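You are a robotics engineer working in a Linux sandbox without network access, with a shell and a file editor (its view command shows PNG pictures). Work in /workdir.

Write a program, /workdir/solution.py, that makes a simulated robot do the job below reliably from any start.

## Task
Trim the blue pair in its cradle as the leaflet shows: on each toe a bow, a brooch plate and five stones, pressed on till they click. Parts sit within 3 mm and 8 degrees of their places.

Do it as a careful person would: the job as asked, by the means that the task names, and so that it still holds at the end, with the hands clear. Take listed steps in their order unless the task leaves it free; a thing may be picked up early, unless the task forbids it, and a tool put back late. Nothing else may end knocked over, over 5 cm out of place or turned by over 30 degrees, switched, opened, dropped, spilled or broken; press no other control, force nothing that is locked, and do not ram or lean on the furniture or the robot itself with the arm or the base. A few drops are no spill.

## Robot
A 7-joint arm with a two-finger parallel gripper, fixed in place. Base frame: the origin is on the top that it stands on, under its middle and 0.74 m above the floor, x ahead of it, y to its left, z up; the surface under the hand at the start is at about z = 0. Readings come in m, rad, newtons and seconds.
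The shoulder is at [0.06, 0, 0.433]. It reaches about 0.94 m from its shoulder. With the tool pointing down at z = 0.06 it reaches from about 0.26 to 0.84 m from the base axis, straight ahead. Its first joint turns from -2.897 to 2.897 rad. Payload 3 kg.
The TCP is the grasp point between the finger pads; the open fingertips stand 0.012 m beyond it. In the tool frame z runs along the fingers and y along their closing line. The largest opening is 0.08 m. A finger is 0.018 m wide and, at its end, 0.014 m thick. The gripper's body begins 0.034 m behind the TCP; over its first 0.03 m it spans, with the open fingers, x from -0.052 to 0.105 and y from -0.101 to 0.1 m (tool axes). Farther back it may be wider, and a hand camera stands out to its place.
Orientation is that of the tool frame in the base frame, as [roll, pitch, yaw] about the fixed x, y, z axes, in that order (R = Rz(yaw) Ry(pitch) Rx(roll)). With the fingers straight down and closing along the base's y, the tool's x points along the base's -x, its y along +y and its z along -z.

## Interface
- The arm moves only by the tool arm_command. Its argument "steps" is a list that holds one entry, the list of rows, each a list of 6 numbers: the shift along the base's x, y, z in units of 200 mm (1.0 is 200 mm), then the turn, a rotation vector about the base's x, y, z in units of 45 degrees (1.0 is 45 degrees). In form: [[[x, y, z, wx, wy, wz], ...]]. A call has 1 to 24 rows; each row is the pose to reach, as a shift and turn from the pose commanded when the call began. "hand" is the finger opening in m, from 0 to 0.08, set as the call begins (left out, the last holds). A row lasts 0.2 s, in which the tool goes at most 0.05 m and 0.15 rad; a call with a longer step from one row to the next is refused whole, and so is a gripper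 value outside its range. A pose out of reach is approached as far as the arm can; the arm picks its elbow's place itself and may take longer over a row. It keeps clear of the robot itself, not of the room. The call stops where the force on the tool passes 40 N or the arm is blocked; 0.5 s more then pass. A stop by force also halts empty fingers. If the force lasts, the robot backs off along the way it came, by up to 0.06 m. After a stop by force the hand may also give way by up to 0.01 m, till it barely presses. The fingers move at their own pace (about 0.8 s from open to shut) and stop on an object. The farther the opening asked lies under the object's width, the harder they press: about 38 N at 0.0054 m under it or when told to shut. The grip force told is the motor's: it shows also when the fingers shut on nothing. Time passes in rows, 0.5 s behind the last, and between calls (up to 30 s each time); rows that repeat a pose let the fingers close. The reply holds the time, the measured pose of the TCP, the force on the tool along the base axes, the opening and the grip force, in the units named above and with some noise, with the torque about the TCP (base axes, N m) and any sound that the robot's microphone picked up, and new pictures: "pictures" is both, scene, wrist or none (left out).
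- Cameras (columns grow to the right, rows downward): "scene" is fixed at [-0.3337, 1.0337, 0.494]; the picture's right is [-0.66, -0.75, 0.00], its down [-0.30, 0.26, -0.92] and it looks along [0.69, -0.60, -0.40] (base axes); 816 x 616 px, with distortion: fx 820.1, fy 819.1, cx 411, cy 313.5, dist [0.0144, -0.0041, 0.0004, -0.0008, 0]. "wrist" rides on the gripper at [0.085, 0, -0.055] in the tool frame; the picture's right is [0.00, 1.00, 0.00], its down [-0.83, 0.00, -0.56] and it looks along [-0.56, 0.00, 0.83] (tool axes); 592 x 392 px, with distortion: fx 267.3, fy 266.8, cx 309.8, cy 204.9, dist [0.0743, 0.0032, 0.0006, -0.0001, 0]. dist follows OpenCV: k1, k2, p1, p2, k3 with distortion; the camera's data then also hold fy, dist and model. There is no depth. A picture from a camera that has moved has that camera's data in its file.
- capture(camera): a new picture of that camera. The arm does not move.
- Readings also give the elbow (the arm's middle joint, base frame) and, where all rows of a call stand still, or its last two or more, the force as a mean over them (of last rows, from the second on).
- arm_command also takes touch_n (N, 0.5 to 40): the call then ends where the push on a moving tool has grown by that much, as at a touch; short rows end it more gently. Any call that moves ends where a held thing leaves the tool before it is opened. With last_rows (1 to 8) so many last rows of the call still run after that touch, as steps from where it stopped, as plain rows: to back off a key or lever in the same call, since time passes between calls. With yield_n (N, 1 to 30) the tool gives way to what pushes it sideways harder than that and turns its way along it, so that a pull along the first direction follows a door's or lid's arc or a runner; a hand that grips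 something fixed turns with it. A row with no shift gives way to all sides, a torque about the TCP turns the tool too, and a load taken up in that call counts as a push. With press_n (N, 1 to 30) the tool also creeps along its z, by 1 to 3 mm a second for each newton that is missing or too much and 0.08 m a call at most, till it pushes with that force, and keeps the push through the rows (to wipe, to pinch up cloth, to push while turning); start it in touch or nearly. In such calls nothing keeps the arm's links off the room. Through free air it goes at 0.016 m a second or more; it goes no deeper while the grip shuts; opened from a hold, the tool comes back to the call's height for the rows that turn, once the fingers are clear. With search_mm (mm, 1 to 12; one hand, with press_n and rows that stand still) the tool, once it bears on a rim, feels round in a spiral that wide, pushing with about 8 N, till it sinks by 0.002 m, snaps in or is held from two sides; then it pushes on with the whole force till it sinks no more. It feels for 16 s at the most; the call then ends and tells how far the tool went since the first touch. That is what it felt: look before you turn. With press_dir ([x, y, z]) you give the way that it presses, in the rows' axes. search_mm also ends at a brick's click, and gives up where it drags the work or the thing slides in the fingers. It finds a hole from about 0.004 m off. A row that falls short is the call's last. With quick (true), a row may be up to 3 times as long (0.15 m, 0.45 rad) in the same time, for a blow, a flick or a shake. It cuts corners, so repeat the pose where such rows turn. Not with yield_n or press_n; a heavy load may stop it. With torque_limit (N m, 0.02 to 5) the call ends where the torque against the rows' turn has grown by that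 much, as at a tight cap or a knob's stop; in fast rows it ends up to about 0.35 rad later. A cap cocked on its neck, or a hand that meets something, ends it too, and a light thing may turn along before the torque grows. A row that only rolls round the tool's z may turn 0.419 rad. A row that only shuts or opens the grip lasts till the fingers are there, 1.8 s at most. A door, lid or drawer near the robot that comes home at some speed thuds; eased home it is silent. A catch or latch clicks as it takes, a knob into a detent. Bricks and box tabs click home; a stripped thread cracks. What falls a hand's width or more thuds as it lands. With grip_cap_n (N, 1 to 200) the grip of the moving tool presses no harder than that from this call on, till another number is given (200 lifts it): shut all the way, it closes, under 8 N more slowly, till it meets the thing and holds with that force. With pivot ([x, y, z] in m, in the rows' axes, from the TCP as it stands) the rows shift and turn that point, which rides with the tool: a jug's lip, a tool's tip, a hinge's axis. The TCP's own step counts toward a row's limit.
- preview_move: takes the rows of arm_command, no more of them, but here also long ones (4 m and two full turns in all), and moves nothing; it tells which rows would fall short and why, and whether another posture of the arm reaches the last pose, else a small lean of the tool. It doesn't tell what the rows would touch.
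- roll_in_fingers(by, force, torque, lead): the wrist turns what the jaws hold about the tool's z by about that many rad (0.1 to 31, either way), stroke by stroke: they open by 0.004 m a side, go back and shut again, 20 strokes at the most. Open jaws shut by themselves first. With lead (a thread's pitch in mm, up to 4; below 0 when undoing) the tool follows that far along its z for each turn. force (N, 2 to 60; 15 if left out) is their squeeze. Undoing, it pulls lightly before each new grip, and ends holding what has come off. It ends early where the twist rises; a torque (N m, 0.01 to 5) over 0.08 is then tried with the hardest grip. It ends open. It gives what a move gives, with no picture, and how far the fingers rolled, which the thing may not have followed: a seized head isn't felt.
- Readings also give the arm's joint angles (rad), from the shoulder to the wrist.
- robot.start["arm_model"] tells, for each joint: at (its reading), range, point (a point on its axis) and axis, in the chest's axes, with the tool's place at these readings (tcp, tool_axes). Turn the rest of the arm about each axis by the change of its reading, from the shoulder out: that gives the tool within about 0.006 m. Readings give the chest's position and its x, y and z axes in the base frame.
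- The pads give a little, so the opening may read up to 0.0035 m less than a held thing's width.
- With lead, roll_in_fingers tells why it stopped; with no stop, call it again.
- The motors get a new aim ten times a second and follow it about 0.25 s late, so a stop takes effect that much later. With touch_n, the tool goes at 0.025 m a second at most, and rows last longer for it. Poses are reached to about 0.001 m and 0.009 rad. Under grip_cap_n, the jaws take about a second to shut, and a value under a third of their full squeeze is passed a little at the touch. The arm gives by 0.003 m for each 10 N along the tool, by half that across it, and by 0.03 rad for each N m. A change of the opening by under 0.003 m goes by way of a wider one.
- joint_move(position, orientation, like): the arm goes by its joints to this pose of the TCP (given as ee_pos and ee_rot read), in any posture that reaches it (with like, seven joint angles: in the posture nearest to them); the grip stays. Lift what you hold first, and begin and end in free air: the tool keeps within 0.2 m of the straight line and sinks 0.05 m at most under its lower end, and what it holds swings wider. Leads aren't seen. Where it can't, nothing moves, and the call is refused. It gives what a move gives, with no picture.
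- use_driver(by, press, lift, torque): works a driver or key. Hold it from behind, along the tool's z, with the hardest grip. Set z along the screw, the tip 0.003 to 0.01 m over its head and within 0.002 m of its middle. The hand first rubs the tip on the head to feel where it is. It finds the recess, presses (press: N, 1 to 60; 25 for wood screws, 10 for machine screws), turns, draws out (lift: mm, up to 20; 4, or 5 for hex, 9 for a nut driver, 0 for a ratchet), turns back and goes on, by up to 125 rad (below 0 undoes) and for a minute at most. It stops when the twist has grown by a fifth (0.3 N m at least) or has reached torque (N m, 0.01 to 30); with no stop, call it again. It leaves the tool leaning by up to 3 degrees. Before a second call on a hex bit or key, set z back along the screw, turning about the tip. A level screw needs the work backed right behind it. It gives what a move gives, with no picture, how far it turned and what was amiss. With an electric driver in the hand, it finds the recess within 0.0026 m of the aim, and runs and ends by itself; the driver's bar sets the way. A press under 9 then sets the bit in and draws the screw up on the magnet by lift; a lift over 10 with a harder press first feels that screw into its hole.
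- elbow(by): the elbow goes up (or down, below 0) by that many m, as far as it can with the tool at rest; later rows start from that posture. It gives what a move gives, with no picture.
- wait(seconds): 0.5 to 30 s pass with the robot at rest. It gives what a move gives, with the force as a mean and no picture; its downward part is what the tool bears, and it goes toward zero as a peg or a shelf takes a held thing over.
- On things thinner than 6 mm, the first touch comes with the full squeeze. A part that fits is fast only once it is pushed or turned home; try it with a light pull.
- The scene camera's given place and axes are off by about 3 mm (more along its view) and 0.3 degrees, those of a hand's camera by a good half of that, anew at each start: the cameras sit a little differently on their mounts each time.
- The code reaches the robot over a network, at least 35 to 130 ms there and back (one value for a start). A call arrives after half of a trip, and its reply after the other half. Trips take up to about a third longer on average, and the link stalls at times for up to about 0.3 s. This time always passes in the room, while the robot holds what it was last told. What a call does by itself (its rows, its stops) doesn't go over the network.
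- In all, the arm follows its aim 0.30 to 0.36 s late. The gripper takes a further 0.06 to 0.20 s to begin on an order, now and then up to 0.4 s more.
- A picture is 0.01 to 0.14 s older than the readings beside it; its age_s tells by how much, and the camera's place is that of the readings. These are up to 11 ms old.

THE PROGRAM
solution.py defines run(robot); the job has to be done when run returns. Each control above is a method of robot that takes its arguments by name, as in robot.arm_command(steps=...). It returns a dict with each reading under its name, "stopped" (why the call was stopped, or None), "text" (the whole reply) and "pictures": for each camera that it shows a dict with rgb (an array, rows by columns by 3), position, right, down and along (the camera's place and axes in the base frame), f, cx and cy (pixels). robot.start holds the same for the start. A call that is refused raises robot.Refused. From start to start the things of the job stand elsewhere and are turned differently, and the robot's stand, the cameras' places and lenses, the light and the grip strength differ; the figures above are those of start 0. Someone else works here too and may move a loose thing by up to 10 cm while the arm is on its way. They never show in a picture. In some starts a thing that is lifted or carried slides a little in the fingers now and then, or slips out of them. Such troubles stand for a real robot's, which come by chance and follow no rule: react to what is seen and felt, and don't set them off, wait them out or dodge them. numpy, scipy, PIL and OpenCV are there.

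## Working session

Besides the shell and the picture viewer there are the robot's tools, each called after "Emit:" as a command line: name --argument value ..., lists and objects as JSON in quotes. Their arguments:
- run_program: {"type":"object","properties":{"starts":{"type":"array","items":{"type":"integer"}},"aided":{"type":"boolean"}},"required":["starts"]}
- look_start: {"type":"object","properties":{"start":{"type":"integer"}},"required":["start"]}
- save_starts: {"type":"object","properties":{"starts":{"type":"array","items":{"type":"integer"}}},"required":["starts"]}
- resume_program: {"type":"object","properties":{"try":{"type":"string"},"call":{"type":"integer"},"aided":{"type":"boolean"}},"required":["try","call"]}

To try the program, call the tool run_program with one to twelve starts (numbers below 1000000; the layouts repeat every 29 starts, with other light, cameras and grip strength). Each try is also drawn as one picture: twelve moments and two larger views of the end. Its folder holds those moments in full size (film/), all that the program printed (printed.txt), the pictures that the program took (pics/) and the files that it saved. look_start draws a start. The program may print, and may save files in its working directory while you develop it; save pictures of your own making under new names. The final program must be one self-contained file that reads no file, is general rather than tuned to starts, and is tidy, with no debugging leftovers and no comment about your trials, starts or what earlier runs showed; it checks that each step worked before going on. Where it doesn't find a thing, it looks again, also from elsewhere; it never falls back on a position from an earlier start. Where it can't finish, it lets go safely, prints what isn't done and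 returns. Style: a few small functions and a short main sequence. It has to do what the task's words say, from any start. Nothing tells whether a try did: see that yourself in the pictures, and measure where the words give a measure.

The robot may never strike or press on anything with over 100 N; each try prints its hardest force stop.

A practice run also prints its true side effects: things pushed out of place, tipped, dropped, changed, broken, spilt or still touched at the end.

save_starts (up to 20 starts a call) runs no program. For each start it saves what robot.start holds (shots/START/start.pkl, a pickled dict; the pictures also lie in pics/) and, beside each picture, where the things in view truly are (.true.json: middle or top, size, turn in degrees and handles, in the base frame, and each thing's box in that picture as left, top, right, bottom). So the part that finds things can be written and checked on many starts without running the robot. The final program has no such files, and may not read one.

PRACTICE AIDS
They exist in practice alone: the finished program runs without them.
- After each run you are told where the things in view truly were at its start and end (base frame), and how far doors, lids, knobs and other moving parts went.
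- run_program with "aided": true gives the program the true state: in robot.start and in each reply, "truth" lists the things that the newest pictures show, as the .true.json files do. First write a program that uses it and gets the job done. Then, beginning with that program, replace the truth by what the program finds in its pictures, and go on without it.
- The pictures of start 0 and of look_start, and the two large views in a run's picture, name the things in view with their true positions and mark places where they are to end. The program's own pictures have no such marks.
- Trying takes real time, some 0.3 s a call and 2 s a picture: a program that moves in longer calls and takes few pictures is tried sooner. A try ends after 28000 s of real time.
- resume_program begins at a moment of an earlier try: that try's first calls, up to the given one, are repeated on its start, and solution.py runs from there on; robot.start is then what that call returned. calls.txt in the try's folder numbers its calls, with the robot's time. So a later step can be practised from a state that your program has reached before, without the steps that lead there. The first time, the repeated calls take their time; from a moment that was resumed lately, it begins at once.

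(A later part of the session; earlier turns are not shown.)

```bash
cd /workdir; ls; wc -l src/* dev/* 2>/dev/null; ls runs | tail -20
```

```text
dev
pics
runs
shots
solution.py
src
start0
v
   108 src/a_geometry.py
   209 src/b_vision.py
   155 src/c_things.py
   198 src/d_arm.py
   138 src/e_bench.py
   207 src/f_find.py
   172 src/g_handle.py
   105 src/h_main.py
     1 dev/b.sh
    39 dev/base.py
    38 dev/cam.py
    28 dev/e1.py
    20 dev/e10.py
    23 dev/e2.py
    20 dev/e3.py
    25 dev/e4.py
    17 dev/e5.py
    22 dev/e6.py
    23 dev/e7.py
    33 dev/e8.py
    11 dev/e9.py
    35 dev/fit0.py
     6 dev/j.py
    62 dev/lib.py
    67 dev/log.py
     1 dev/m004.npy
    11 dev/m1.py
    11 dev/m2.py
     6 dev/m3.py
    19 dev/m4.py
    15 dev/m5.py
    15 dev/m6.py
     2 dev/o.sh
    14 dev/s1.py
     5 dev/s2.py
    18 dev/s3.py
    10 dev/s4.py
    13 dev/sheet.py
    11 dev/t1.py
     4 dev/t10.py
    14 dev/t11.py
    10 dev/t2.py
     8 dev/t3.py
    14 dev/t4.py
     6 dev/t5.py
    12 dev/t6.py
    11 dev/t7.py
    27 dev/t8.py
    11 dev/t9.py
    13 dev/u1.py
     6 dev/u2.py
    38 dev/u3.py
    32 dev/u4.py
    39 dev/u5.py
    36 dev/u6.py
    38 dev/u7.py
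    15 dev/u8.py
  2247 total
010_start37
010_start42
010_start44
010_start54
010_start55
010_start57
011_start42
012_start29
012_start30
012_start36
012_start51
013_start30
015_start29
015_start30
015_start33
015_start36
016_start29
016_start30
016_start33
016_start36
```

```bash
cd /workdir; cat src/a_geometry.py src/b_vision.py
```

```text
"""Trim the blue pair in its cradle: shoes, bows, brooch plates, pink stones, centre stones.

Lengths are in mm and angles in degrees. A pose is a 4 x 4 matrix. The hand's frame has z up
along the fingers, y along their closing line, and the wrist camera on its -x side.
"""
from contextlib import suppress
from dataclasses import dataclass
from functools import cache
from heapq import heappop, heappush
from itertools import islice, product

import cv2
import numpy as np
from scipy import ndimage
from scipy.spatial.transform import Rotation

inv = np.linalg.inv
norm = np.linalg.norm


class Setback(Exception):
    """A step did not work out."""


# ---------------------------------------------------------------- poses and solids

def pose(x=0.0, y=0.0, z=0.0, yaw=0.0, pitch=0.0, roll=0.0):
    turn = Rotation.from_euler('ZYX', [yaw, pitch, roll], degrees=True)
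    return frame(turn.as_matrix(), (x, y, z))


def frame(axes, origin):
    place = np.eye(4)
    place[:3, :3], place[:3, 3] = axes, origin
    return place


def apply(place, points):
    return np.asarray(points) @ place[:3, :3].T + place[:3, 3]


def raised(place, height):
    return frame(place[:3, :3], place[:3, 3] + (0, 0, height))


def angles(place):
    """Yaw, pitch and roll."""
    return Rotation.from_matrix(place[:3, :3]).as_euler('ZYX', degrees=True)


def heading(place):
    return np.degrees(np.arctan2(-place[0, 1], place[1, 1]))


def tilt(place):
    return np.degrees(np.arccos(np.clip(place[2, 2], -1, 1)))


def turn_between(start, end):
    return Rotation.from_matrix(end[:3, :3] @ start[:3, :3].T).as_rotvec(degrees=True)


def apart(one, other):
    """Distance as seen from above."""
    return norm(one[:2, 3] - other[:2, 3])


def blend(start, end, share):
    turn = Rotation.from_rotvec(share * turn_between(start, end), degrees=True).as_matrix()
    return frame(turn @ start[:3, :3], start[:3, 3] + share * (end[:3, 3] - start[:3, 3]))


def wrapped(angle, low=-180.0):
    return (angle - low) % 360 + low


def box(x, y, z, rounding=0.0):
    """A box by its three ranges; rounding widens it all round in plan."""
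    ranges = np.array([x, y, z], float)
    return np.r_[ranges.mean(1), np.ptp(ranges, axis=1) / 2, rounding]


def pillar(x, y, radius, z):
    return box((x, x), (y, y), z, radius)


def gaps(boxes, points):
    """How far each point keeps from each box, in plan and in height; negative inside."""
    gap = np.abs(points[..., None, :] - boxes[:, :3]) - boxes[:, 3:6]
    plan = gap[..., :2]
    plan = norm(np.maximum(plan, 0), axis=-1) + np.minimum(plan.max(-1), 0) - boxes[:, 6]
    return plan, gap[..., 2]


def skin(boxes, spacing):
    """Points that cover the faces of boxes."""
    points = []
    for block in boxes:
        half = block[3:6] + (block[6], block[6], 0)
        ticks = [np.linspace(-1, 1, int(np.ceil(2 * size / spacing)) + 1) for size in half]
        grid = np.array(list(product(*ticks)))
        grid = grid[np.abs(grid).max(1) == 1]
        if block[6]:
            grid[:, :2] /= np.maximum(norm(grid[:, :2], axis=1, keepdims=True), 1)
        points.append(block[:3] + grid * half)
    return np.vstack(points)


# ---------------------------------------------------------------- seeing outlines

# Weights on red, green and blue that set a colour off against what lies around it.
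GOLD, YELLOW, PINK, GREEN = (0, 6, -9), (3, 1.5, -6.5), (3, -7.5, 4.5), (-3.3, 3.3, 0)
BLUE, WOOD, WHITE, DARK = (-3, 0, 3), (3, 0, -3), (0, 2.5, 2.5), (-1.2, -1.2, -1.2)


def outline(corners, colour, spacing, side=(0, 0), closed=True):
    """Points along the rim of a coloured face that lies to the left of the corners' run.

    A row holds the point, the outward normal, the colour, and how far outward and upward
    the side face runs that shares this colour.
    """
    corners = np.array(corners, float)
    ends = np.roll(corners, -1, 0) if closed else corners[1:]
    rows = []
    for start, end in zip(corners, ends):
        along = end - start
        count = max(1, round(norm(along) / spacing))
        normal = np.array([along[1], -along[0], 0]) / norm(along[:2])
        rows += [np.r_[start + along * (i + 0.5) / count, normal, colour, side]
                 for i in range(count)]
    return np.array(rows)


def rectangle(x, y, z, length, width):
    return [(x + a * length / 2, y + b * width / 2, z)
            for a, b in ((1, -1), (1, 1), (-1, 1), (-1, -1))]


def arc(x, y, z, radius, start=0, end=345, count=24):
    return [(x + radius * np.cos(a), y + radius * np.sin(a), z)
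            for a in np.radians(np.linspace(start, end, count))]


def moved(shape, place):
    return np.c_[apply(place, shape[:, :3]), shape[:, 3:6] @ place[:3, :3].T, shape[:, 6:]]


def contrast(inside, outside, colour):
    """About 1 or more where the inside has that colour and the outside has not."""
    return ((inside - outside) * colour).sum(-1) / ((inside + outside).sum(-1) / 3 + 20)


class View:
    """A picture with the pose of its camera (x right, y down, z along)."""

    def __init__(self, picture, eye=None):
        self.eye = self.given_eye(picture) if eye is None else eye
        self.rgb = cv2.GaussianBlur(picture['rgb'].astype(np.float32), (0, 0), 0.6)
        self.focal = np.array([picture['f'], picture.get('fy', picture['f'])])
        self.centre = np.array([picture['cx'], picture['cy']])
        self.lens = picture.get('dist', np.zeros(5))

    @staticmethod
    def given_eye(picture):
        axes = np.array([picture['right'], picture['down'], picture['along']]).T
        return frame(Rotation.from_matrix(axes).as_matrix(), 1000 * np.array(picture['position']))

    def project(self, points):
        seen = apply(inv(self.eye), points)
        x, y = np.moveaxis(seen[..., :2] / np.maximum(seen[..., 2:], 1), -1, 0)
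        k1, k2, p1, p2, k3 = self.lens
        r2 = np.minimum(x * x + y * y, 3)
        gain = 1 + r2 * (k1 + r2 * (k2 + r2 * k3)) + 2 * (p1 * y + p2 * x)
        return np.stack([x * gain + p2 * r2, y * gain + p1 * r2], -1) * self.focal + self.centre

    def colours(self, pixels):
        """The colours at an array of pixel places; nan outside the picture."""
        return cv2.remap(self.rgb, pixels.astype(np.float32), None, cv2.INTER_LINEAR,
                         borderValue=(np.nan,) * 3)

    def hide(self, points):
        """Blank what a convex body covers."""
        corners = np.clip(self.project(points), -5000, 5000).astype(np.int32)
        mask = cv2.fillConvexPoly(np.zeros(self.rgb.shape[:2], np.uint8), cv2.convexHull(corners), 1)
        self.rgb[mask > 0] = np.nan


def plan_grid(about, reach, step):
    """Points of a level grid that reaches so far along a pose's x and y."""
    ticks = [step * np.arange(-(size // step), size // step + 1) for size in reach]
    return apply(about, np.stack(np.meshgrid(*ticks, 0, indexing='ij'), -1)[:, :, 0])


def peaks(score, spacing, least):
    """The cells of a score's local maxima, best first."""
    cells = np.argwhere((score == ndimage.maximum_filter(score, spacing)) & (score > least))
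    return sorted(map(tuple, cells), key=lambda cell: -score[cell])


def scan(view, shape, about, reach, step, yaws, least):
    """Level poses within reach of a pose where the picture shows a shape, as (score, pose)."""
    shape = shape[::1 + len(shape) // 90]
    rim = int(norm(shape[:, :2], axis=1).max() / step) + 3
    grid = plan_grid(about, np.add(reach, (rim + 0.01) * step), step)
    rows, columns = np.subtract(grid.shape[:2], 2 * rim)

    @cache
    def layer(level, colour):
        rgb = view.colours(view.project(grid + (0, 0, level * step)))
        rgb = (rgb[:-1, :-1] + rgb[1:, :-1] + rgb[:-1, 1:] + rgb[1:, 1:]) / 4
        return np.stack([rgb @ np.float32(colour), rgb.mean(-1) + 10])

    @cache
    def edges(level, colour, across):
        inside = layer(level, colour)
        outside = np.roll(inside, across, (1, 2))
        return np.nan_to_num(np.clip((inside[0] - outside[0]) / (inside[1] + outside[1]), -1, 1))

    layers = [(round(row[2] / step), tuple(row[6:9])) for row in shape]
    best, best_yaw = np.full((rows, columns), -1.0), np.zeros((rows, columns))
    for yaw in yaws:
        turned = moved(shape, pose(yaw=yaw))
        inner, outer = (np.floor(turned[:, :2] / step + side * turned[:, 3:5]).astype(int) + rim
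                        for side in (-1.4, 1.4))
        score = np.zeros((rows, columns), np.float32)
        for key, (i, j), across in zip(layers, inner.tolist(), (inner - outer).tolist()):
            score += edges(*key, tuple(across))[i:i + rows, j:j + columns]
        best_yaw[score > best] = yaw
        best = np.maximum(best, score)
    best /= len(shape)
    return [(best[i, j], pose(*grid[i + rim, j + rim], heading(about) + best_yaw[i, j]))
            for i, j in peaks(best, rim, least)]


def spots(view, colour, about, reach, least):
    """Where the picture shows a speck of a colour on a level, as (score, pose)."""
    grid = plan_grid(about, reach, 2.0)
    rgb = cv2.GaussianBlur(view.colours(view.project(grid)), (5, 5), 1.0)
    ring = np.round(arc(0, 0, 0, 7, 0, 330, 12))[:, :2].astype(int)
    rises = [contrast(rgb, np.roll(rgb, shift, (0, 1)), np.float32(colour)) for shift in ring]
    score = np.sort(np.nan_to_num(rises), 0)[2]
    return [(score[cell], pose(*grid[cell])) for cell in peaks(score, 9, least)]


def silhouette(shape, eye):
    """The rim's points, or those across the side face where these stand farther out."""
    sight = eye - shape[:, :3]
    ahead = (sight * shape[:, 3:6]).sum(1)
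    farther = shape[:, 9] * sight[:, 2] > shape[:, 10] * ahead
    side = shape[:, 9:10] * shape[:, 3:6] + shape[:, 10:] * (0, 0, 1)
    return shape[:, :3] + farther[:, None] * side


def find_edges(view, shape, place, reach):
    """Pair a placed shape's silhouette with the edges that the picture shows within reach of it.

    Gives the points that have an edge, the edges' pixels and normals, and the count in view.
    """
    eye = apply(inv(place), view.eye[:3, 3])
    points = silhouette(shape, eye)
    pixels = view.project(apply(place, points))
    along = view.project(apply(place, points + np.cross(shape[:, 3:6], (0, 0, 0.1)))) - pixels
    normals = along[:, ::-1] * (1, -1) / norm(along, axis=1, keepdims=True)
    span = np.clip(reach * view.focal[0] / norm(eye), 2, 16)
    offsets = np.arange(-np.ceil(span) - 1.5, np.ceil(span) + 1.6, 0.5)
    profile = view.colours(pixels[:, None] + offsets[:, None] * normals[:, None])
    strength = contrast(profile[:, :-4], profile[:, 4:], shape[:, None, 6:9])
    in_view = np.isfinite(strength).all(1)
    rise = ((profile[:, :-4] - profile[:, 4:]) * shape[:, None, 6:9]).sum(-1)
    offsets, rows = offsets[2:-2], np.arange(len(shape))
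    crest = (rise[:, 1:-1] >= rise[:, :-2]) & (rise[:, 1:-1] > rise[:, 2:])
    merit = crest * strength[:, 1:-1] * (1 - 0.5 * (offsets[1:-1] / span) ** 2)
    peak = 1 + np.nan_to_num(merit).argmax(1)
    keep = in_view & crest[rows, peak - 1] & (strength[rows, peak] > 0.22)
    before, at, after = (rise[rows, peak + k][keep] for k in (-1, 0, 1))
    shift = offsets[peak[keep]] + 0.25 * (before - after) / (before - 2 * at + after)
    return points[keep], pixels[keep] + shift[:, None] * normals[keep], normals[keep], in_view.sum()


def settle(misfit, step):
    """One robust Gauss-Newton update of parameters that are expected near 0, within about 1."""
    miss = misfit(step)
    slope = np.array([(misfit(step + nudge) - miss) / 1e-3 for nudge in 1e-3 * np.eye(len(step))])
    change = np.zeros(len(step))
    for scale in (8, 4, 2, 1, 0.7, 0.7):
        weighted = slope / (1 + ((miss + change @ slope) / scale) ** 2)
        change = np.linalg.solve(weighted @ slope.T + np.eye(len(step)), -weighted @ miss - step)
    return step + change


def fit(shape, place, views, slack, reach=3.0, mount_slack=()):
    """Lay a shape on the edges that the views show; gives its pose and the share that matches.

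    slack is how far each of pose()'s arguments may be off. With mount_slack the cameras'
    common mounting error is fitted too, and the views are corrected by it.
    """
    slack = np.r_[slack, np.zeros(6 - len(slack)), mount_slack]
    eyes = [view.eye for view in views]

    def misfit(step):
        change = step * slack
        trial, mount = place @ pose(*change[:6]), pose(*change[6:])
        misses = []
        for view, eye, (points, pixels, normals, _) in zip(views, eyes, edges):
            view.eye = eye @ mount
            misses.append(((view.project(apply(trial, points)) - pixels) * normals).sum(1))
        return np.concatenate(misses)

    step, fitted = np.zeros(len(slack)), place
    for share in (1, 0.6, 0.3, 0.3):
        edges = [find_edges(view, shape, fitted, share * reach) for view in views]
        step = settle(misfit, step)
        fitted, misses = place @ pose(*(step * slack)[:6]), misfit(step)
    in_view = max(sum(found[3] for found in edges), len(shape) * len(views) / 3)
    return fitted, (np.abs(misses) < 1.2).sum() / in_view
```

```bash
cd /workdir; cat src/c_things.py src/d_arm.py
```

```text
# ---------------------------------------------------------------- the things of the job

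@dataclass(eq=False)
class Kind:
    """What a sort of thing looks like and takes up, in a frame at the middle of its underside."""
    name: str
    shape: np.ndarray
    solid: list
    symmetry: int = 360     # the turn after which it looks the same
    step: float = 2.0       # grid on which it is looked for

    def __post_init__(self):
        self.solid = np.array(self.solid)
        self.radius = norm(self.shape[:, :2], axis=1).max()

    @property
    def yaws(self):
        return np.arange(0, self.symmetry, min(15, 1.5 * np.degrees(self.step / self.radius)))

    @property
    def turns(self):
        return [pose(yaw=yaw) for yaw in range(0, 360, self.symmetry)]


@dataclass(eq=False)
class Part(Kind):
    holds: tuple = ()       # (cost, pose of the fingertips, width between them)
    travel: float = 0.0     # way from meeting its post, pin or socket until it is seated
    push: float = 10.0      # force that seats it, N
    fallen: tuple = ()      # (shape, pose) of the other ways in which it comes to rest


def shoe_kind(name, outward, sticker):
    """The frame lies under the post, with x towards the heel."""
    throat = [(45.3, -33.2, 24.2), (33.4, -31.9, 28.6), (22.3, -24.4, 36.7), (13.4, -11.7, 42.8),
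              (10.6, -0.4, 43.8), (13.4, 10.3, 42.4), (20.8, 21.5, 37.7), (30.2, 29.5, 30.2),
              (41.2, 33.7, 23.7), (50.4, 34, 20.7)]
    throat = [(x, outward * y, z) for x, y, z in throat[::outward]]
    label = [(x, y, z + 0.3 * (x - 141.9)) for x, y, z in arc(141.9, outward * 0.9, 62.5, 11)]
    shape = np.vstack([outline(rectangle(0, 0, 44.5, 15.5, 21.5), GOLD, 2.4, side=(0, -5)),
                       outline(label, sticker, 3), outline(throat, BLUE, 4, closed=False)])
    profile = ((-66, -25, 22, 29), (-25, -9, 32, 39), (-9, 16, 37, 44.5), (16, 85, 38, 40),
               (85, 112, 28, 56), (112, 140, 30, 78), (140, 165, 29, 98), (165, 183, 23, 116))
    solid = [box((start, end), (-side, side), (0, top)) for start, end, side, top in profile]
    holds = [(cost, pose(x, outward * 3.3, z, -0.8 * outward), 50)
             for cost, x, z in ((0, 86, 20), (4, 88, 26))]
    return Part(name, shape, solid + [box((-3, 3), (-3, 3), (0, 59.5))], step=3.0, holds=holds,
                travel=18.0)


def bow_kind():
    quarter = [(7.9, 0), (7.9, 8.5), (7.3, 8.6), (14.1, 30.9), (14.2, 33.4), (13, 36), (9.4, 37)]
    half = quarter + [(-x, y) for x, y in quarter[:0:-1]]
    rim = [(side * x, side * y, 6) for side in (1, -1) for x, y in half]
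    solid = [box((-7.5, 7.5), (-9, 9), (0, 6)), box((-11, 11), (-22, 22), (0, 6))]
    solid += [box((-14, 14), sorted((side * 22, side * 37)), (0, 6)) for side in (1, -1)]
    return Part('bow', outline(rim, WHITE, 2, side=(0, -4.6)), solid, symmetry=180,
                holds=[(0, pose(z=1.2, yaw=90), 15)], travel=14.5)


def plate_kind():
    lobe = outline(arc(12.1, 12.1, 3, 7.6, -90, 180, 18), GOLD, 2, side=(0, -3.3), closed=False)
    flank = outline([(11.8, -4.5, 3), (11.8, 4.5, 3)], GOLD, 2, side=(0, -3.3), closed=False)
    shape = np.vstack([moved(np.vstack([lobe, flank]), pose(yaw=yaw)) for yaw in range(0, 360, 90)])
    solid = [pillar(x, y, radius, (0, top)) for x, y in PINS for radius, top in ((7.5, 3), (2, 8))]
    solid.append(box((-12, 12), (-12, 12), (0, 3)))
    holds = [(0, pose(z=-2.5), 37), (8, pose(z=0.6), 37), (6, pose(z=-2, yaw=45), 49)]
    return Part('brooch plate', shape, solid, symmetry=90, step=1.5, holds=holds, travel=8.5)


def stone_kind(name, colour, girth, cup, height, gem, bore, holds):
    """A gem in a gold cup of some radius and height, with a bore underneath."""
    girdle = outline(arc(0, 0, cup, gem, 0, 350, 36), colour, gem, side=(-0.15 * gem, 0.38 * gem))
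    cup_rim = [(cup / 2, girth), (-cup / 2, girth), (-cup / 2, -girth), (cup / 2, -girth)]
    crown = [(cup / 2, -gem), (height - cup / 2, -0.6 * gem), (height - cup / 2, 0.6 * gem),
             (cup / 2, gem)]
    on_side = np.vstack([outline([(*p, girth) for p in cup_rim], GOLD, girth / 4, closed=False),
                         outline([(*p, girth) for p in crown], colour, girth / 4)])
    on_head = np.vstack([outline(arc(0, 0, height, girth), GOLD, girth, side=(0, -cup)),
                         outline(arc(0, 0, height, bore), DARK, bore)])
    fallen = [(on_side, pose(-cup / 2, 0, girth, pitch=90)), (on_head, pose(z=height, pitch=180))]
    return Part(name, girdle, [pillar(0, 0, girth, (0, height))], symmetry=15, step=gem / 4,
                holds=[(0, tips, 2 * girth) for tips in holds], travel=5.5, push=20.0, fallen=fallen)


def cradle_kind():
    """x points from the toes to the heels, y to the right shoe's side."""
    faces = [outline(rectangle(0, 0, 18, 260, 230), WOOD, 12, side=(0, -18)),
             outline(arc(-113, 92, 18, 11), YELLOW, 6), outline(arc(-113, -92, 18, 11), GREEN, 6)]
    solid = [box((-130, 130), (-115, 115), (0, 18))]
    for y in (57.5, -57.5):
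        faces.append(outline(rectangle(97, y, 26, 38, 38), DARK, 6, side=(0, -8)))
        solid.append(box((78, 116), (y - 19, y + 19), (0, 26)))
    solid += [pillar(-87.3, y, 5, (0, 36)) for y in (-85, -26.7, 26.7, 85)]
    return Kind('cradle', np.vstack(faces), solid, step=4.0)


def mat_kind():
    """x points away from the robot. Long edges that run on past the corners count against it."""
    faces = [outline(rectangle(0, 0, MAT_TOP, 380, 972), BLUE, 15)]
    for side, (start, end) in product((1, -1), ((500, 650), (-650, -500))):
        run = [(side * 190, side * start, MAT_TOP), (side * 190, side * end, MAT_TOP)]
        faces.append(outline(run, WOOD, 15, closed=False))
    return Kind('mat', np.vstack(faces), [box((-190, 190), (-486, 486), (-50, MAT_TOP))],
                symmetry=180, step=8.0)


def leaflet_kind():
    """The frame lies at the middle of its foot; it leans back along x, towards a wall."""
    rim = [(60, 210, 104), (0, 210, 0), (0, -210, 0), (60, -210, 104)]
    sides = [outline(rim[k:k + 2], (-3, 0, 4), 5, closed=False) for k in (0, 2)]
    solid = [box((x, 220), (-213, 213), (0, 1.73 * x + 9)) for x in range(0, 155, 5)]
    return Kind('leaflet', np.vstack(sides + [outline(rim[1:3], WHITE, 15, closed=False)]),
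                solid + [box((200, 400), (-2000, 2000), (0, 2000))], step=4.0)


PINS = ((12, 12), (-12, 12), (-12, -12), (12, -12))
MAT_TOP = 9.0
RACK = Kind('rack', outline(rectangle(0, 0, 3, 270, 55), WOOD, 6, side=(0, -3)),
            [box((-137, 137), (-28, 28), (0, 3)), box((-137, 137), (-11.5, 11.5), (0, 12))],
            symmetry=180, step=3.0)
MAT, LEAFLET, CRADLE = mat_kind(), leaflet_kind(), cradle_kind()
LEFT_SHOE, RIGHT_SHOE = shoe_kind('left shoe', -1, GREEN), shoe_kind('right shoe', 1, YELLOW)
BOW, PLATE = bow_kind(), plate_kind()
PINK_STONE = stone_kind('pink stone', PINK, girth=6.5, cup=7.9, height=11, gem=5.75, bore=2.4,
                        holds=[pose(3, 0, 2), pose(-3, 0, 2)])
GREEN_STONE = stone_kind('centre stone', GREEN, girth=9, cup=14, height=19, gem=7.7, bore=4.2,
                         holds=[pose(z=11.7)])
SHOES, STONES = (LEFT_SHOE, RIGHT_SHOE), (PINK_STONE, GREEN_STONE)


@dataclass(eq=False)
class Thing:
    """A thing that lies loose, or rides on a parent: the cradle, another part or the arm."""
    kind: Kind
    local: np.ndarray
    parent: object = None
    score: float = 1.0      # how clearly it was seen

    @property
    def place(self):
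        return self.local if self.parent is None else self.parent.place @ self.local

    @property
    def middle(self):
        return apply(self.place, self.kind.solid[:, :3].mean(0))

    def seen_at(self, place):
        self.local = place if self.parent is None else inv(self.parent.place) @ place

    def hand_to(self, parent):
        place, self.parent = self.place, parent
        self.seen_at(place)


# ---------------------------------------------------------------- the arm

SHOULDER = np.array([60.0, 0.0, 433.0])
STRETCH = (217.0, 716.0)    # least and greatest distance from the shoulder to the wrist
UPPER_ARM, FOREARM = 326.6, 392.8
LEAST_BEND = -27.0          # of the hand against the forearm
TWIST = (-142.0, 232.0)     # range of the hand's yaw against the arm's direction
EASY_TWIST = (-95.0, 185.0)
TIP = 12.3                  # the fingertips stand this far beyond the hand's origin
GIVE = np.array([0.15, 0.15, 0.3])  # mm per N
FINGER = np.vstack([skin([box((-9, 9), (0, 14), (-TIP, 8))], 4.5),
                    skin([box((-11, 11), (4, 28), (14, 34))], 10)])
BODY = np.vstack([skin([box((-23, 23), (-102, 102), (33, 110)), box((23, 53), (-26, 26), (43, 85)),
                        box((-103, -70), (-26, 26), (45, 90)),
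                        box((-115, -100), (-26, 26), (63, 90))], 16),
                  skin([pillar(0, 0, 52, (110, 160)), pillar(0, 0, 100, (160, 260))], 35)])


def fingers(opening):
    finger = FINGER + (0, opening / 2, 0)
    return finger, finger * (1, -1, 1)


def wrist_point(hand):
    """Where the wrist's axes cross, measured from the shoulder."""
    up = hand[:3, 2]
    flange = hand[:3, 3] + 207 * up - SHOULDER
    outward = flange * (1, 1, 0)
    outward -= up * (outward @ up)
    return flange - 88 * outward / norm(outward)


def overreach(hand):
    """1 where a pose is too far for the arm, -1 where it is too near, else 0."""
    wrist = wrist_point(hand)
    stretch = norm(wrist)
    if not STRETCH[0] <= stretch <= STRETCH[1]:
        return np.sign(stretch - STRETCH[0])
    corner = np.arccos((stretch ** 2 + FOREARM ** 2 - UPPER_ARM ** 2) / (2 * stretch * FOREARM))
    forearm = np.degrees(np.arccos(wrist[2] / stretch) + corner) + 12.1
    lean = np.degrees(np.arcsin(hand[:2, 2] @ wrist[:2] / norm(wrist[:2])))
    return -1 if 180 + lean - forearm < LEAST_BEND else 0


def polar(hand):
    """Azimuth, radius, height, twist, pitch and roll."""
    x, y, _ = hand[:3, 3] - SHOULDER
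    azimuth, (yaw, pitch, roll) = np.degrees(np.arctan2(y, x)), angles(hand)
    return np.array([azimuth, np.hypot(x, y), hand[2, 3], yaw - azimuth, pitch, roll])


def from_polar(azimuth, radius, z, twist, pitch, roll):
    """That pose, drawn in or pushed out as far as the arm's reach asks."""
    outward = np.array([np.cos(np.radians(azimuth)), np.sin(np.radians(azimuth)), 0])
    hand = pose(*(SHOULDER + radius * outward)[:2], z, azimuth + twist, pitch, roll)
    for _ in range(100):
        excess = overreach(hand)
        if not excess:
            break
        hand[:3, 3] -= 2 * excess * outward
    return hand


def sweep(*corners):
    """The rows that lead from one polar pose to the next, round the robot."""
    path = []
    for start, end in zip(corners, corners[1:]):
        change = end - start
        way = np.hypot(np.radians(change[0]) * max(start[1], end[1]), norm(change[1:3]))
        count = int(max(way / 36, norm([change[0] + change[3], *change[4:]]) / 7.5)) + 1
        path += [from_polar(*(start + change * (k + 1) / count)) for k in range(count)]
    return path


def straight(start, end, stride=36.0):
    count = int(max(norm(end[:3, 3] - start[:3, 3]) / stride, norm(turn_between(start, end)) / 7.5))
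    return [blend(start, end, (k + 1) / (count + 1)) for k in range(count + 1)]


class Arm:
    """The robot's controls in terms of absolute hand poses."""

    def __init__(self, robot):
        self.robot, self.clicked = robot, False
        self.load, self.load_bias = None, pose()    # the held part, and how it seemed misplaced
        self.note(robot.start)
        self.start = self.aim = self.place
        self.mount = inv(self.place) @ View.given_eye(robot.start['pictures']['wrist'])

    def note(self, reply):
        tool = Rotation.from_euler('xyz', reply['ee_rot']).as_matrix()
        self.place = frame(tool * (-1, 1, -1), 1000 * np.array(reply['ee_pos']))
        self.width = 1000 * reply['grip_width']
        self.wrist = -np.degrees(reply['joint angles'][6])
        self.clicked |= any(line.startswith('heard') and ('snap' in line or 'click' in line)
                            for line in reply['text'].splitlines())
        self.reply = reply

    def load_parts(self):
        """Points on each box of what the fingers hold, in the hand's frame."""
        load = self.load
        boxes = load.kind.solid if load else ()
        return [apply(load.local, skin([block], 4 + load.kind.radius / 8)) for block in boxes]

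    def view(self, blanked=True):
        """The wrist's latest picture, by default without the fingers and what they hold."""
        view = View(self.reply['pictures']['wrist'], self.place @ self.mount)
        for points in (*fingers(self.width), *self.load_parts()) if blanked else ():
            view.hide(apply(self.place, points))
        return view

    def polar(self, hand):
        """Polar pose with the twist by which the wrist gets there."""
        values = polar(hand)
        nearest = wrapped(values[3], self.wrist - 180)
        values[3] = nearest if TWIST[0] < nearest < TWIST[1] else wrapped(nearest, -135)
        return values

    def effort(self, hand):
        """How unwelcome a pose is, for the wrist's way and strain and for nearness to the base."""
        _, radius, _, twist, _, _ = self.polar(hand)
        strain = abs(twist - np.clip(twist, *EASY_TWIST))
        return abs(twist - self.wrist) / 120 + strain / 8 + max(0, 320 - radius) / 30

    def rows(self, path):
        rows, last = [], np.zeros(3)
        for hand in path:
            turn = turn_between(self.aim, hand)
            last = min(turn, turn * (1 - 360 / max(norm(turn), 1e-6)), key=lambda t: norm(t - last))
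            rows.append([*(hand[:3, 3] - self.aim[:3, 3]) / 200, *last / 45])
        return [np.array(rows).tolist()]

    def can_follow(self, path):
        path = path[::-1][::1 + len(path) // 24][::-1]
        return 'fall short' not in self.robot.preview_move(steps=self.rows(path))['text']

    def follow(self, path, opening=None, picture=False, **options):
        """Go through the poses; False where something ended the motion early."""
        if opening is not None:
            options['hand'] = opening / 1000
        chunks = -(-len(path) // 24)
        for k in range(chunks):
            part = path[k * len(path) // chunks:(k + 1) * len(path) // chunks]
            pictures = 'wrist' if picture and k == chunks - 1 else 'none'
            self.note(self.robot.arm_command(steps=self.rows(part), pictures=pictures, **options))
            ended = bool(self.reply['stopped']) or 'out of reach' in self.reply['text']
            self.aim = self.place if ended or 'press_n' in options else part[-1]
            if ended:
                return False
        return True

    def travel(self, path, opening=None, picture=False):
        """Follow a path through free air and come to rest."""
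        if not self.follow(path + [path[-1]] * 2, opening, picture):
            raise Setback(f"the arm was stopped: {self.reply['stopped'] or 'out of reach'}")
        strayed = norm(self.place[:3, 3] - self.aim[:3, 3]) > 2.5
        self.aim = blend(self.aim, self.place, 1 if strayed else 0.25)

    def home_in(self, goal):
        """Correct what is left between the hand and a pose that it has gone to."""
        for _ in range(2):
            if apart(self.place, goal) > 0.6:
                self.aim = blend(self.aim, self.place, 0.7)
                self.travel(straight(self.aim, goal))

    def ease(self):
        """Give way until the hand no longer presses on anything."""
        self.follow([self.aim] * 2)
        force = np.array(self.reply['wrist_force'])
        if norm(force) > 3:
            self.follow([pose(*GIVE * force) @ self.aim] * 3)
        self.aim = self.place

    def feel_to(self, goal, force, stride=2.0):
        """Go slowly towards a pose; False if the hand met that force first."""
        return self.follow(straight(self.aim, goal, stride), touch_n=force)

    def press(self, force, **search):
        self.follow([self.aim] * 6, press_n=force, press_dir=[0, 0, -1], **search)

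    def rise(self, height, picture=False):
        self.travel(straight(self.aim, raised(self.aim, height), 10), picture=picture)

    def grip(self, opening, picture=False):
        self.follow([self.aim] * 2, opening, picture)

    def reset_posture(self):
        """Bring elbow and forearm back into the arm's plane, with the hand ending where it is."""
        with suppress(self.robot.Refused):
            if abs(self.reply['joint angles'][4]) > 0.4:
                self.note(self.robot.elbow(by=0.4))
            azimuth, _, _, twist, _, _ = np.radians(self.polar(self.place))
            self.note(self.robot.joint_move(position=self.reply['ee_pos'],
                                            orientation=self.reply['ee_rot'],
                                            like=[azimuth, 0, 0, 2.5, 0, 0.6, -twist]))
        self.aim = self.place
```

```bash
cd /workdir; cat src/e_bench.py src/f_find.py
```

```text
# ---------------------------------------------------------------- moving about the bench

ROOM = Kind('table and robot stand', MAT.shape,
            [box((-2000, 2000), (-2000, 2000), (-50, 0)), box((-210, 155), (-125, 220), (0, 102)),
             pillar(*SHOULDER[:2], 105, (0, 540))])


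class Bench:
    """The arm, the things known to be on the table, and collision-free moves among them."""

    def __init__(self, robot):
        self.arm = Arm(robot)
        self.things = [Thing(ROOM, pose())]
        self.barren = []    # points where a close look found nothing

    def loose(self, *kinds):
        return [thing for thing in self.things if thing.kind in kinds and thing.parent is None]

    def forget(self, things):
        self.things = [thing for thing in self.things if thing not in things]

    def floor(self, point):
        """Height of the surface on which something would lie at a point."""
        tops = [0.0]
        for thing in self.loose(MAT, RACK, CRADLE):
            boxes = thing.kind.solid
            under = gaps(boxes, apply(inv(thing.place), point))[0] < 0
            tops += list(thing.place[2, 3] + (boxes[:, 2] + boxes[:, 5])[under])
        return round(max(tops), 1)

    def gauge(self, ignored=None):
        """A function that tells how far points keep from everything not carried, up to 40 mm."""
        solids = []
        for thing in self.things:
            if thing is not ignored and thing.parent is not self.arm and thing.score > 0.36:
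                boxes = thing.kind.solid
                half = boxes[:, 3:6] + boxes[:, 6:] + 40
                solids.append((inv(thing.place), boxes, (boxes[:, :3] - half).min(0),
                               (boxes[:, :3] + half).max(0)))

        def clearance(points, sideways=False):
            least, middle = 40.0, points.mean(0)
            radius = norm(points - middle, axis=1).max()
            for into, boxes, low, high in solids:
                centre = apply(into, middle)
                if norm(centre - np.clip(centre, low, high)) < radius:
                    local = apply(into, points)
                    plan, height = gaps(boxes, local[((local > low) & (local < high)).all(1)])
                    distances = plan[height < 0.3] if sideways else np.maximum(plan, height)
                    least = distances.min(initial=least)
            return least
        return clearance

    def moving_points(self, opening=None, loaded=True):
        """The hand and its load, in the hand's frame."""
        load = self.arm.load_parts() if loaded else ()
        return np.vstack([BODY, *fingers(opening or self.arm.width), *load])

    def route(self, goal, opening=None):
        """Rows that go up as far as needed, across, and down to a pose."""
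        start, end = self.arm.polar(self.arm.aim), self.arm.polar(goal)
        points, clearance = self.moving_points(max(opening or 0, self.arm.width)), self.gauge()
        margin = np.clip(0.2 * apart(self.arm.aim, goal) + 0.1 * abs(end[3] - start[3]), 6, 35)
        routes = []
        for lift, radius in product((0, 15, 30, 50, 75, 100, 130, 170, 220, 280), (0, 450)):
            over = np.array([start, (start + end) / 2, end])
            over[:, 2] = np.maximum(over[:, 2], min(start[2], end[2]) + lift)
            over[1, 1:3] = radius or over[1, 1], over[::2, 2].mean()
            across = sweep(*over) if radius else sweep(*over[::2])
            path = [from_polar(*over[0])] + across
            room = min(clearance(apply(blend(one, other, share), points))
                       for one, other in zip(path, across) for share in (0, 0.5, 1))
            up = sweep(start, over[0]) if over[0, 2] > start[2] + 1 else []
            down = sweep(over[2], end) if over[2, 2] > end[2] + 1 else []
            routes.append((min(room, margin) - lift / 40 - bool(radius),
                           up + up[-1:] + across + across[-1:] * bool(down) + down))
            if room > margin:
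                break
        return max(routes, key=lambda option: option[0])[1]

    def withdraw(self):
        """Back away upwards into an easy posture."""
        arm = self.arm
        arm.follow(self.route(from_polar(polar(arm.aim)[0], 450, 330, 45, 0, 0)))
        if arm.place[2, 3] > 200:
            arm.reset_posture()

    def go(self, goal, opening=None, picture=False):
        path = self.route(goal, opening)
        if not self.arm.can_follow(path):
            self.withdraw()
            path = self.route(goal, opening)
        self.arm.travel(path, opening, picture)

    def ranked(self, options, least, ample, ignored=None, loaded=False):
        """Those (cost, hand pose, opening) that are in reach and free, the best first.

        The hand must keep the least clearance, and should keep an ample one sideways.
        """
        clearance, queue = self.gauge(ignored), []
        points = cache(lambda opening: self.moving_points(opening, loaded))
        for number, (cost, hand, _) in enumerate(options):
            if not overreach(hand):
                heappush(queue, (cost + self.arm.effort(hand), number, False))
        while queue:
            cost, number, checked = heappop(queue)
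            _, hand, opening = options[number]
            placed = apply(hand, points(opening))
            if checked:
                yield cost, hand, opening
            elif clearance(placed) >= least:
                tight = max(0, 1 - clearance(placed, sideways=True) / ample)
                heappush(queue, (cost + 12 * tight ** 2, number, True))

    def choose(self, ranked, purpose):
        """The first of some ranked options that the arm can really take: hand pose and opening."""
        for _, hand, opening in islice(ranked, 12):
            _, radius, _, twist, _, _ = self.arm.polar(hand)
            plain = tilt(hand) < 3 and radius > 350 and EASY_TWIST[0] < twist < EASY_TWIST[1]
            if plain or self.arm.can_follow(self.route(hand)):
                return hand, opening
        raise Setback(f'the hand finds no room to {purpose}')

    def look(self, point, height, slant, yaw=None, lean=0, sides=(0,)):
        """The wrist's view of a point from a height above it, a slant off the vertical."""
        options, opening = [], None if self.arm.load else 80
        for turn, tip, extra, side in product(range(0, 360, 15), (0, 12, -12, 25),
                                              (1, 1.25, 1.6, 2.2), sides):
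            eye = np.array([-height * np.tan(np.radians(slant)), side, height])
            hand = (pose(*point, (yaw or 0) + turn, tip) @ pose(*extra * eye, pitch=lean)
                    @ pose(*-self.arm.mount[:3, 3]))
            astray = 0 if yaw is None else abs(wrapped(turn)) / 15
            options.append((astray + abs(tip) / 8 + 10 * (extra - 1), hand, opening))
        hand, _ = self.choose(self.ranked(options, 8, 15, loaded=True), 'look')
        self.go(hand, opening, picture=True)
        return self.arm.view()


# ---------------------------------------------------------------- finding things

CLOSE = 100                 # height from which small parts are looked at
WORK_AREA = (400, 620)      # about the middle of the mat
STATIONS = list(product((-230, 70), (-340, 0, 340)))


def matches(views, kind, about, reach, least, yaws=None):
    """Where the views show a kind of thing, as (score, pose, view), the best first."""
    step, yaws = max(kind.step, 3), kind.yaws if yaws is None else yaws
    found = [(score, place, view) for view in views
             for score, place in scan(view, kind.shape, about, reach, step, yaws, least)]
    return sorted(found, key=lambda match: -match[0])


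def find(views, kind, about, reach, yaws=None):
    """The pose of the one large thing of a kind."""
    for _, place, _ in matches(views, kind, about, reach, 0.2, yaws)[:3]:
        place, quality = fit(kind.shape, place, views, (10, 10, 0, 2), 2 * kind.step)
        if quality > 0.4:
            return place
    raise Setback(f'the {kind.name} is not in view')


def find_mat(views, about):
    place = find(views, MAT, about, (450, 450))
    return place if place[:2, 0] @ place[:2, 3] > 0 else place @ pose(yaw=180)


def overviews(bench, mat):
    return [bench.look(mat[:3, 3], 600, 5, heading(mat), lean) for lean in (30, 14)]


def note_lead(bench, kind, score, place, view):
    """Note a match as a loose thing, unless something known holds that spot or hides it."""
    point, size = place[:3, 3], kind.solid[0, 2] + kind.solid[0, 5]
    ray = (view.eye[:3, 3] - point) / (view.eye[2, 3] - point[2])
    floor = bench.floor(point)
    middle = point + ray * (floor + 0.7 * size * (kind in STONES) - point[2])
    start = np.r_[middle[:2], floor + 5]
    if bench.gauge()(start + np.outer(np.arange(0, 250, 5), ray)) > 3.5:
        doubt = sum(norm(spot[:2] - middle[:2]) < 15 for spot in bench.barren)
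        doubt += kind in STONES and floor > MAT_TOP
        bench.things.append(Thing(kind, pose(*middle[:2], floor, heading(place)), None,
                                  score * 0.3 ** doubt))
        return True
    return False


def take_stock(bench, views):
    """Replace what is known of the loose things by what some wide views show."""
    for thing in bench.loose(MAT, LEAFLET):
        thing.seen_at(fit(thing.kind.shape, thing.place, views, (3, 3, 0, 0.3), 8)[0])
    mat, cradle = bench.loose(MAT)[0].place, bench.loose(CRADLE)[0]
    place = find(views, CRADLE, raised(mat, MAT_TOP), WORK_AREA)
    if np.abs(place - cradle.place).max() > 6 or abs(angles(inv(place) @ cradle.place)[0]) > 2:
        cradle.seen_at(place)
    bench.forget(bench.loose(RACK, *SHOES, BOW, PLATE, *STONES))
    for kinds, level, most in ((SHOES, 9, 1), ([RACK], 9, 1), ([BOW], 18, 2), ([PLATE], 18, 2)):
        found = [(kind, *match) for kind in kinds
                 for match in matches(views, kind, raised(mat, level), WORK_AREA, 0.4)]
        for kind, *match in sorted(found, key=lambda match: -match[1]):
            known = sum(thing.kind is kind for thing in bench.things)
            if known < most + sum(thing.score < 0.3 for thing in bench.loose(kind)):
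                note_lead(bench, kind, *match)
    for kind, colour, weight in ((GREEN_STONE, GREEN, 1), (PINK_STONE, PINK, 1),
                                 (PINK_STONE, GOLD, 0.4)):
        found = [(weight * score, place, view) for view in views
                 for score, place in spots(view, colour, raised(mat, 18), WORK_AREA, 0.25 / weight)]
        for match in sorted(found, key=lambda match: -match[0]):
            note_lead(bench, kind, *match)


def survey(bench, closely=False):
    mat = bench.loose(MAT)[0].place
    if closely:
        views = [bench.look(apply(mat, (x, y, MAT_TOP)), 330, 15, lean=12) for x, y in STATIONS]
    else:
        views = overviews(bench, mat)
    take_stock(bench, views)


def calibrate(bench):
    """Find how the wrist camera really sits, by looking at the cradle from three sides."""
    arm, cradle = bench.arm, bench.loose(CRADLE)[0]
    views = [bench.look(cradle.middle, 190, 30, polar(cradle.place)[0] + twist)
             for twist in (-70, 45, 160)]
    place = cradle.place
    for reach in (7, 2):
        place, quality = fit(CRADLE.shape, place, views, (5, 5, 0.5, 2), reach,
                             mount_slack=(3, 3, 3, 0.3, 0.3, 0.3))
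    if quality < 0.45:
        raise Setback('the cradle was not seen clearly')
    cradle.seen_at(place)
    arm.mount = inv(arm.place) @ views[-1].eye


def explore(bench, attempt):
    """Find the mat, the leaflet, the cradle and the parts."""
    azimuth = polar(bench.arm.start)[0] + (0, 40, -40)[attempt % 3]
    ahead = pose(*SHOULDER[:2], yaw=azimuth) @ pose(380)
    mat = find_mat([bench.look(ahead[:3, 3], 650, 3, azimuth, 26)], ahead)
    views = overviews(bench, mat)
    mat = find_mat(views, mat)
    leaflet = find(views[1:], LEAFLET, mat @ pose(200), (40, 400), yaws=[0])
    cradle = find(views, CRADLE, raised(mat, MAT_TOP), WORK_AREA)
    bench.things[1:] = [Thing(MAT, mat), Thing(LEAFLET, leaflet), Thing(CRADLE, cradle)]
    take_stock(bench, views)
    calibrate(bench)
    survey(bench)


def sightings(bench, view, kinds, point, reach):
    """The small parts that a close view shows about a point, the clearest first."""
    def levels(centre, spread):
        return {bench.floor(centre + (x, y, 0)) for x, y in product((-spread, 0, spread), repeat=2)}

    found = []
    for kind, level in product(kinds, levels(point, reach / 2)):
        for shape, rest in [(kind.shape, pose()), *kind.fallen]:
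            yaws = kind.yaws if tilt(rest) != 90 else range(0, 360, 15)
            about = pose(*point[:2], level)
            for _, place in scan(view, shape, about, (reach, reach), kind.step / 1.5, yaws, 0.4)[:4]:
                place, quality = fit(shape, place, [view], (2, 2, 0, 8), 2.5)
                if quality > 0.55 and level in levels(place[:3, 3], 3):
                    found.append(Thing(kind, place @ rest, None, 1 + quality))
    distinct = []
    for thing in sorted(found, key=lambda thing: -thing.score):
        if all(norm(thing.middle - other.middle) > 1.8 * thing.kind.radius for other in distinct):
            distinct.append(thing)
    return distinct


def examine_small(bench, lead):
    """Put what a close look shows in the place of a lead and of its neighbours."""
    kinds, point = STONES if lead.kind in STONES else [lead.kind], lead.middle
    view = bench.look(point, CLOSE, 20)
    for thing in bench.loose(MAT, RACK):
        thing.seen_at(fit(thing.kind.shape, thing.place, [view], (1.5, 1.5, 0, 0.2), 4)[0])
    found = sightings(bench, view, kinds, point, 40)
    bench.forget([thing for thing in bench.loose(*kinds) if norm(thing.middle - point) < 33
                  or any(norm(thing.middle - seen.middle) < 18 for seen in found)])
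    bench.things += found
    return [thing for thing in found if norm(thing.middle - point) < 25]


def check_host(bench, host, views, unsure=0):
    """Measure where the cradle, or a part on it, is; shifts that the views leave unsure don't count."""
    shapes = [moved(thing.kind.shape, thing.local) for thing in bench.things
              if thing.parent is host and thing.kind in STONES]
    slack = (2, 2, 0, 1 if host.kind in (CRADLE, *SHOES) else 4)
    place, quality = fit(np.vstack([host.kind.shape, *shapes]), host.place, views, slack, 4)
    if quality < 0.3:
        raise Setback(f'the {host.kind.name} is not where it was')
    if apart(place, host.place) >= unsure:
        host.seen_at(place)


def shoe_views(bench, place):
    return [bench.look(apply(place, (55, 0, 45)), 150, slant, heading(place)) for slant in (22, 38)]


def fit_shoe(views, kind, place):
    found = matches(views, kind, place, (25, 25), 0.4, yaws=range(-16, 17, 2))
    place = fit(kind.shape, found[0][1] if found else place, views, (4, 4, 4, 3, 3, 2), 6)[0]
    return fit(kind.shape, place, views, (2, 2, 2, 2, 2, 2))


def examine_shoe(bench, lead):
    """Put what a close look shows in the place of a lead: which shoe it is and how it stands."""
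    views = shoe_views(bench, lead.place)
    fits = {kind: fit_shoe(views, kind, lead.place) for kind in SHOES}
    kind = max(SHOES, key=lambda kind: fits[kind][1] + 0.05 * (kind is lead.kind))
    place, quality = fits[kind]
    if quality < 0.5:
        return []
    for other in bench.loose(kind):
        other.kind = lead.kind
    floors = {bench.floor(apply(place, (x, y, 0))) for x, y in ((0, -25), (0, 25), (158, 0))}
    level = fit(kind.shape, pose(*place[:2, 3], max(floors), heading(place)), views, (3, 3, 0, 2), 5)
    lead.kind, lead.local = kind, level[0] if len(floors) == 1 and level[1] > quality - 0.15 else place
    return [lead]


def locate(bench, kind):
    """A loose part of a kind, as a close look has just shown it."""
    def promise(thing):
        return min(thing.score, 0.7) * (1 if thing.kind is kind else 0.5 * (thing.score < 0.7))

    for _ in range(5):
        leads = bench.loose(*STONES) if kind in STONES else bench.loose(kind)
        lead = max(leads, default=None,
                   key=lambda thing: promise(thing) - abs(polar(thing.place)[1] - 480) / 2000)
        if lead is None or promise(lead) == 0:
            break
        found = examine_shoe(bench, lead) if kind in SHOES else examine_small(bench, lead)
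        for thing in found:
            if thing.kind is kind:
                return thing
        if not found:
            bench.barren.append(lead.place[:3, 3])
            bench.forget([lead])
            if lead.score > 0.5:
                break
    raise Setback(f'no {kind.name} was found')
```

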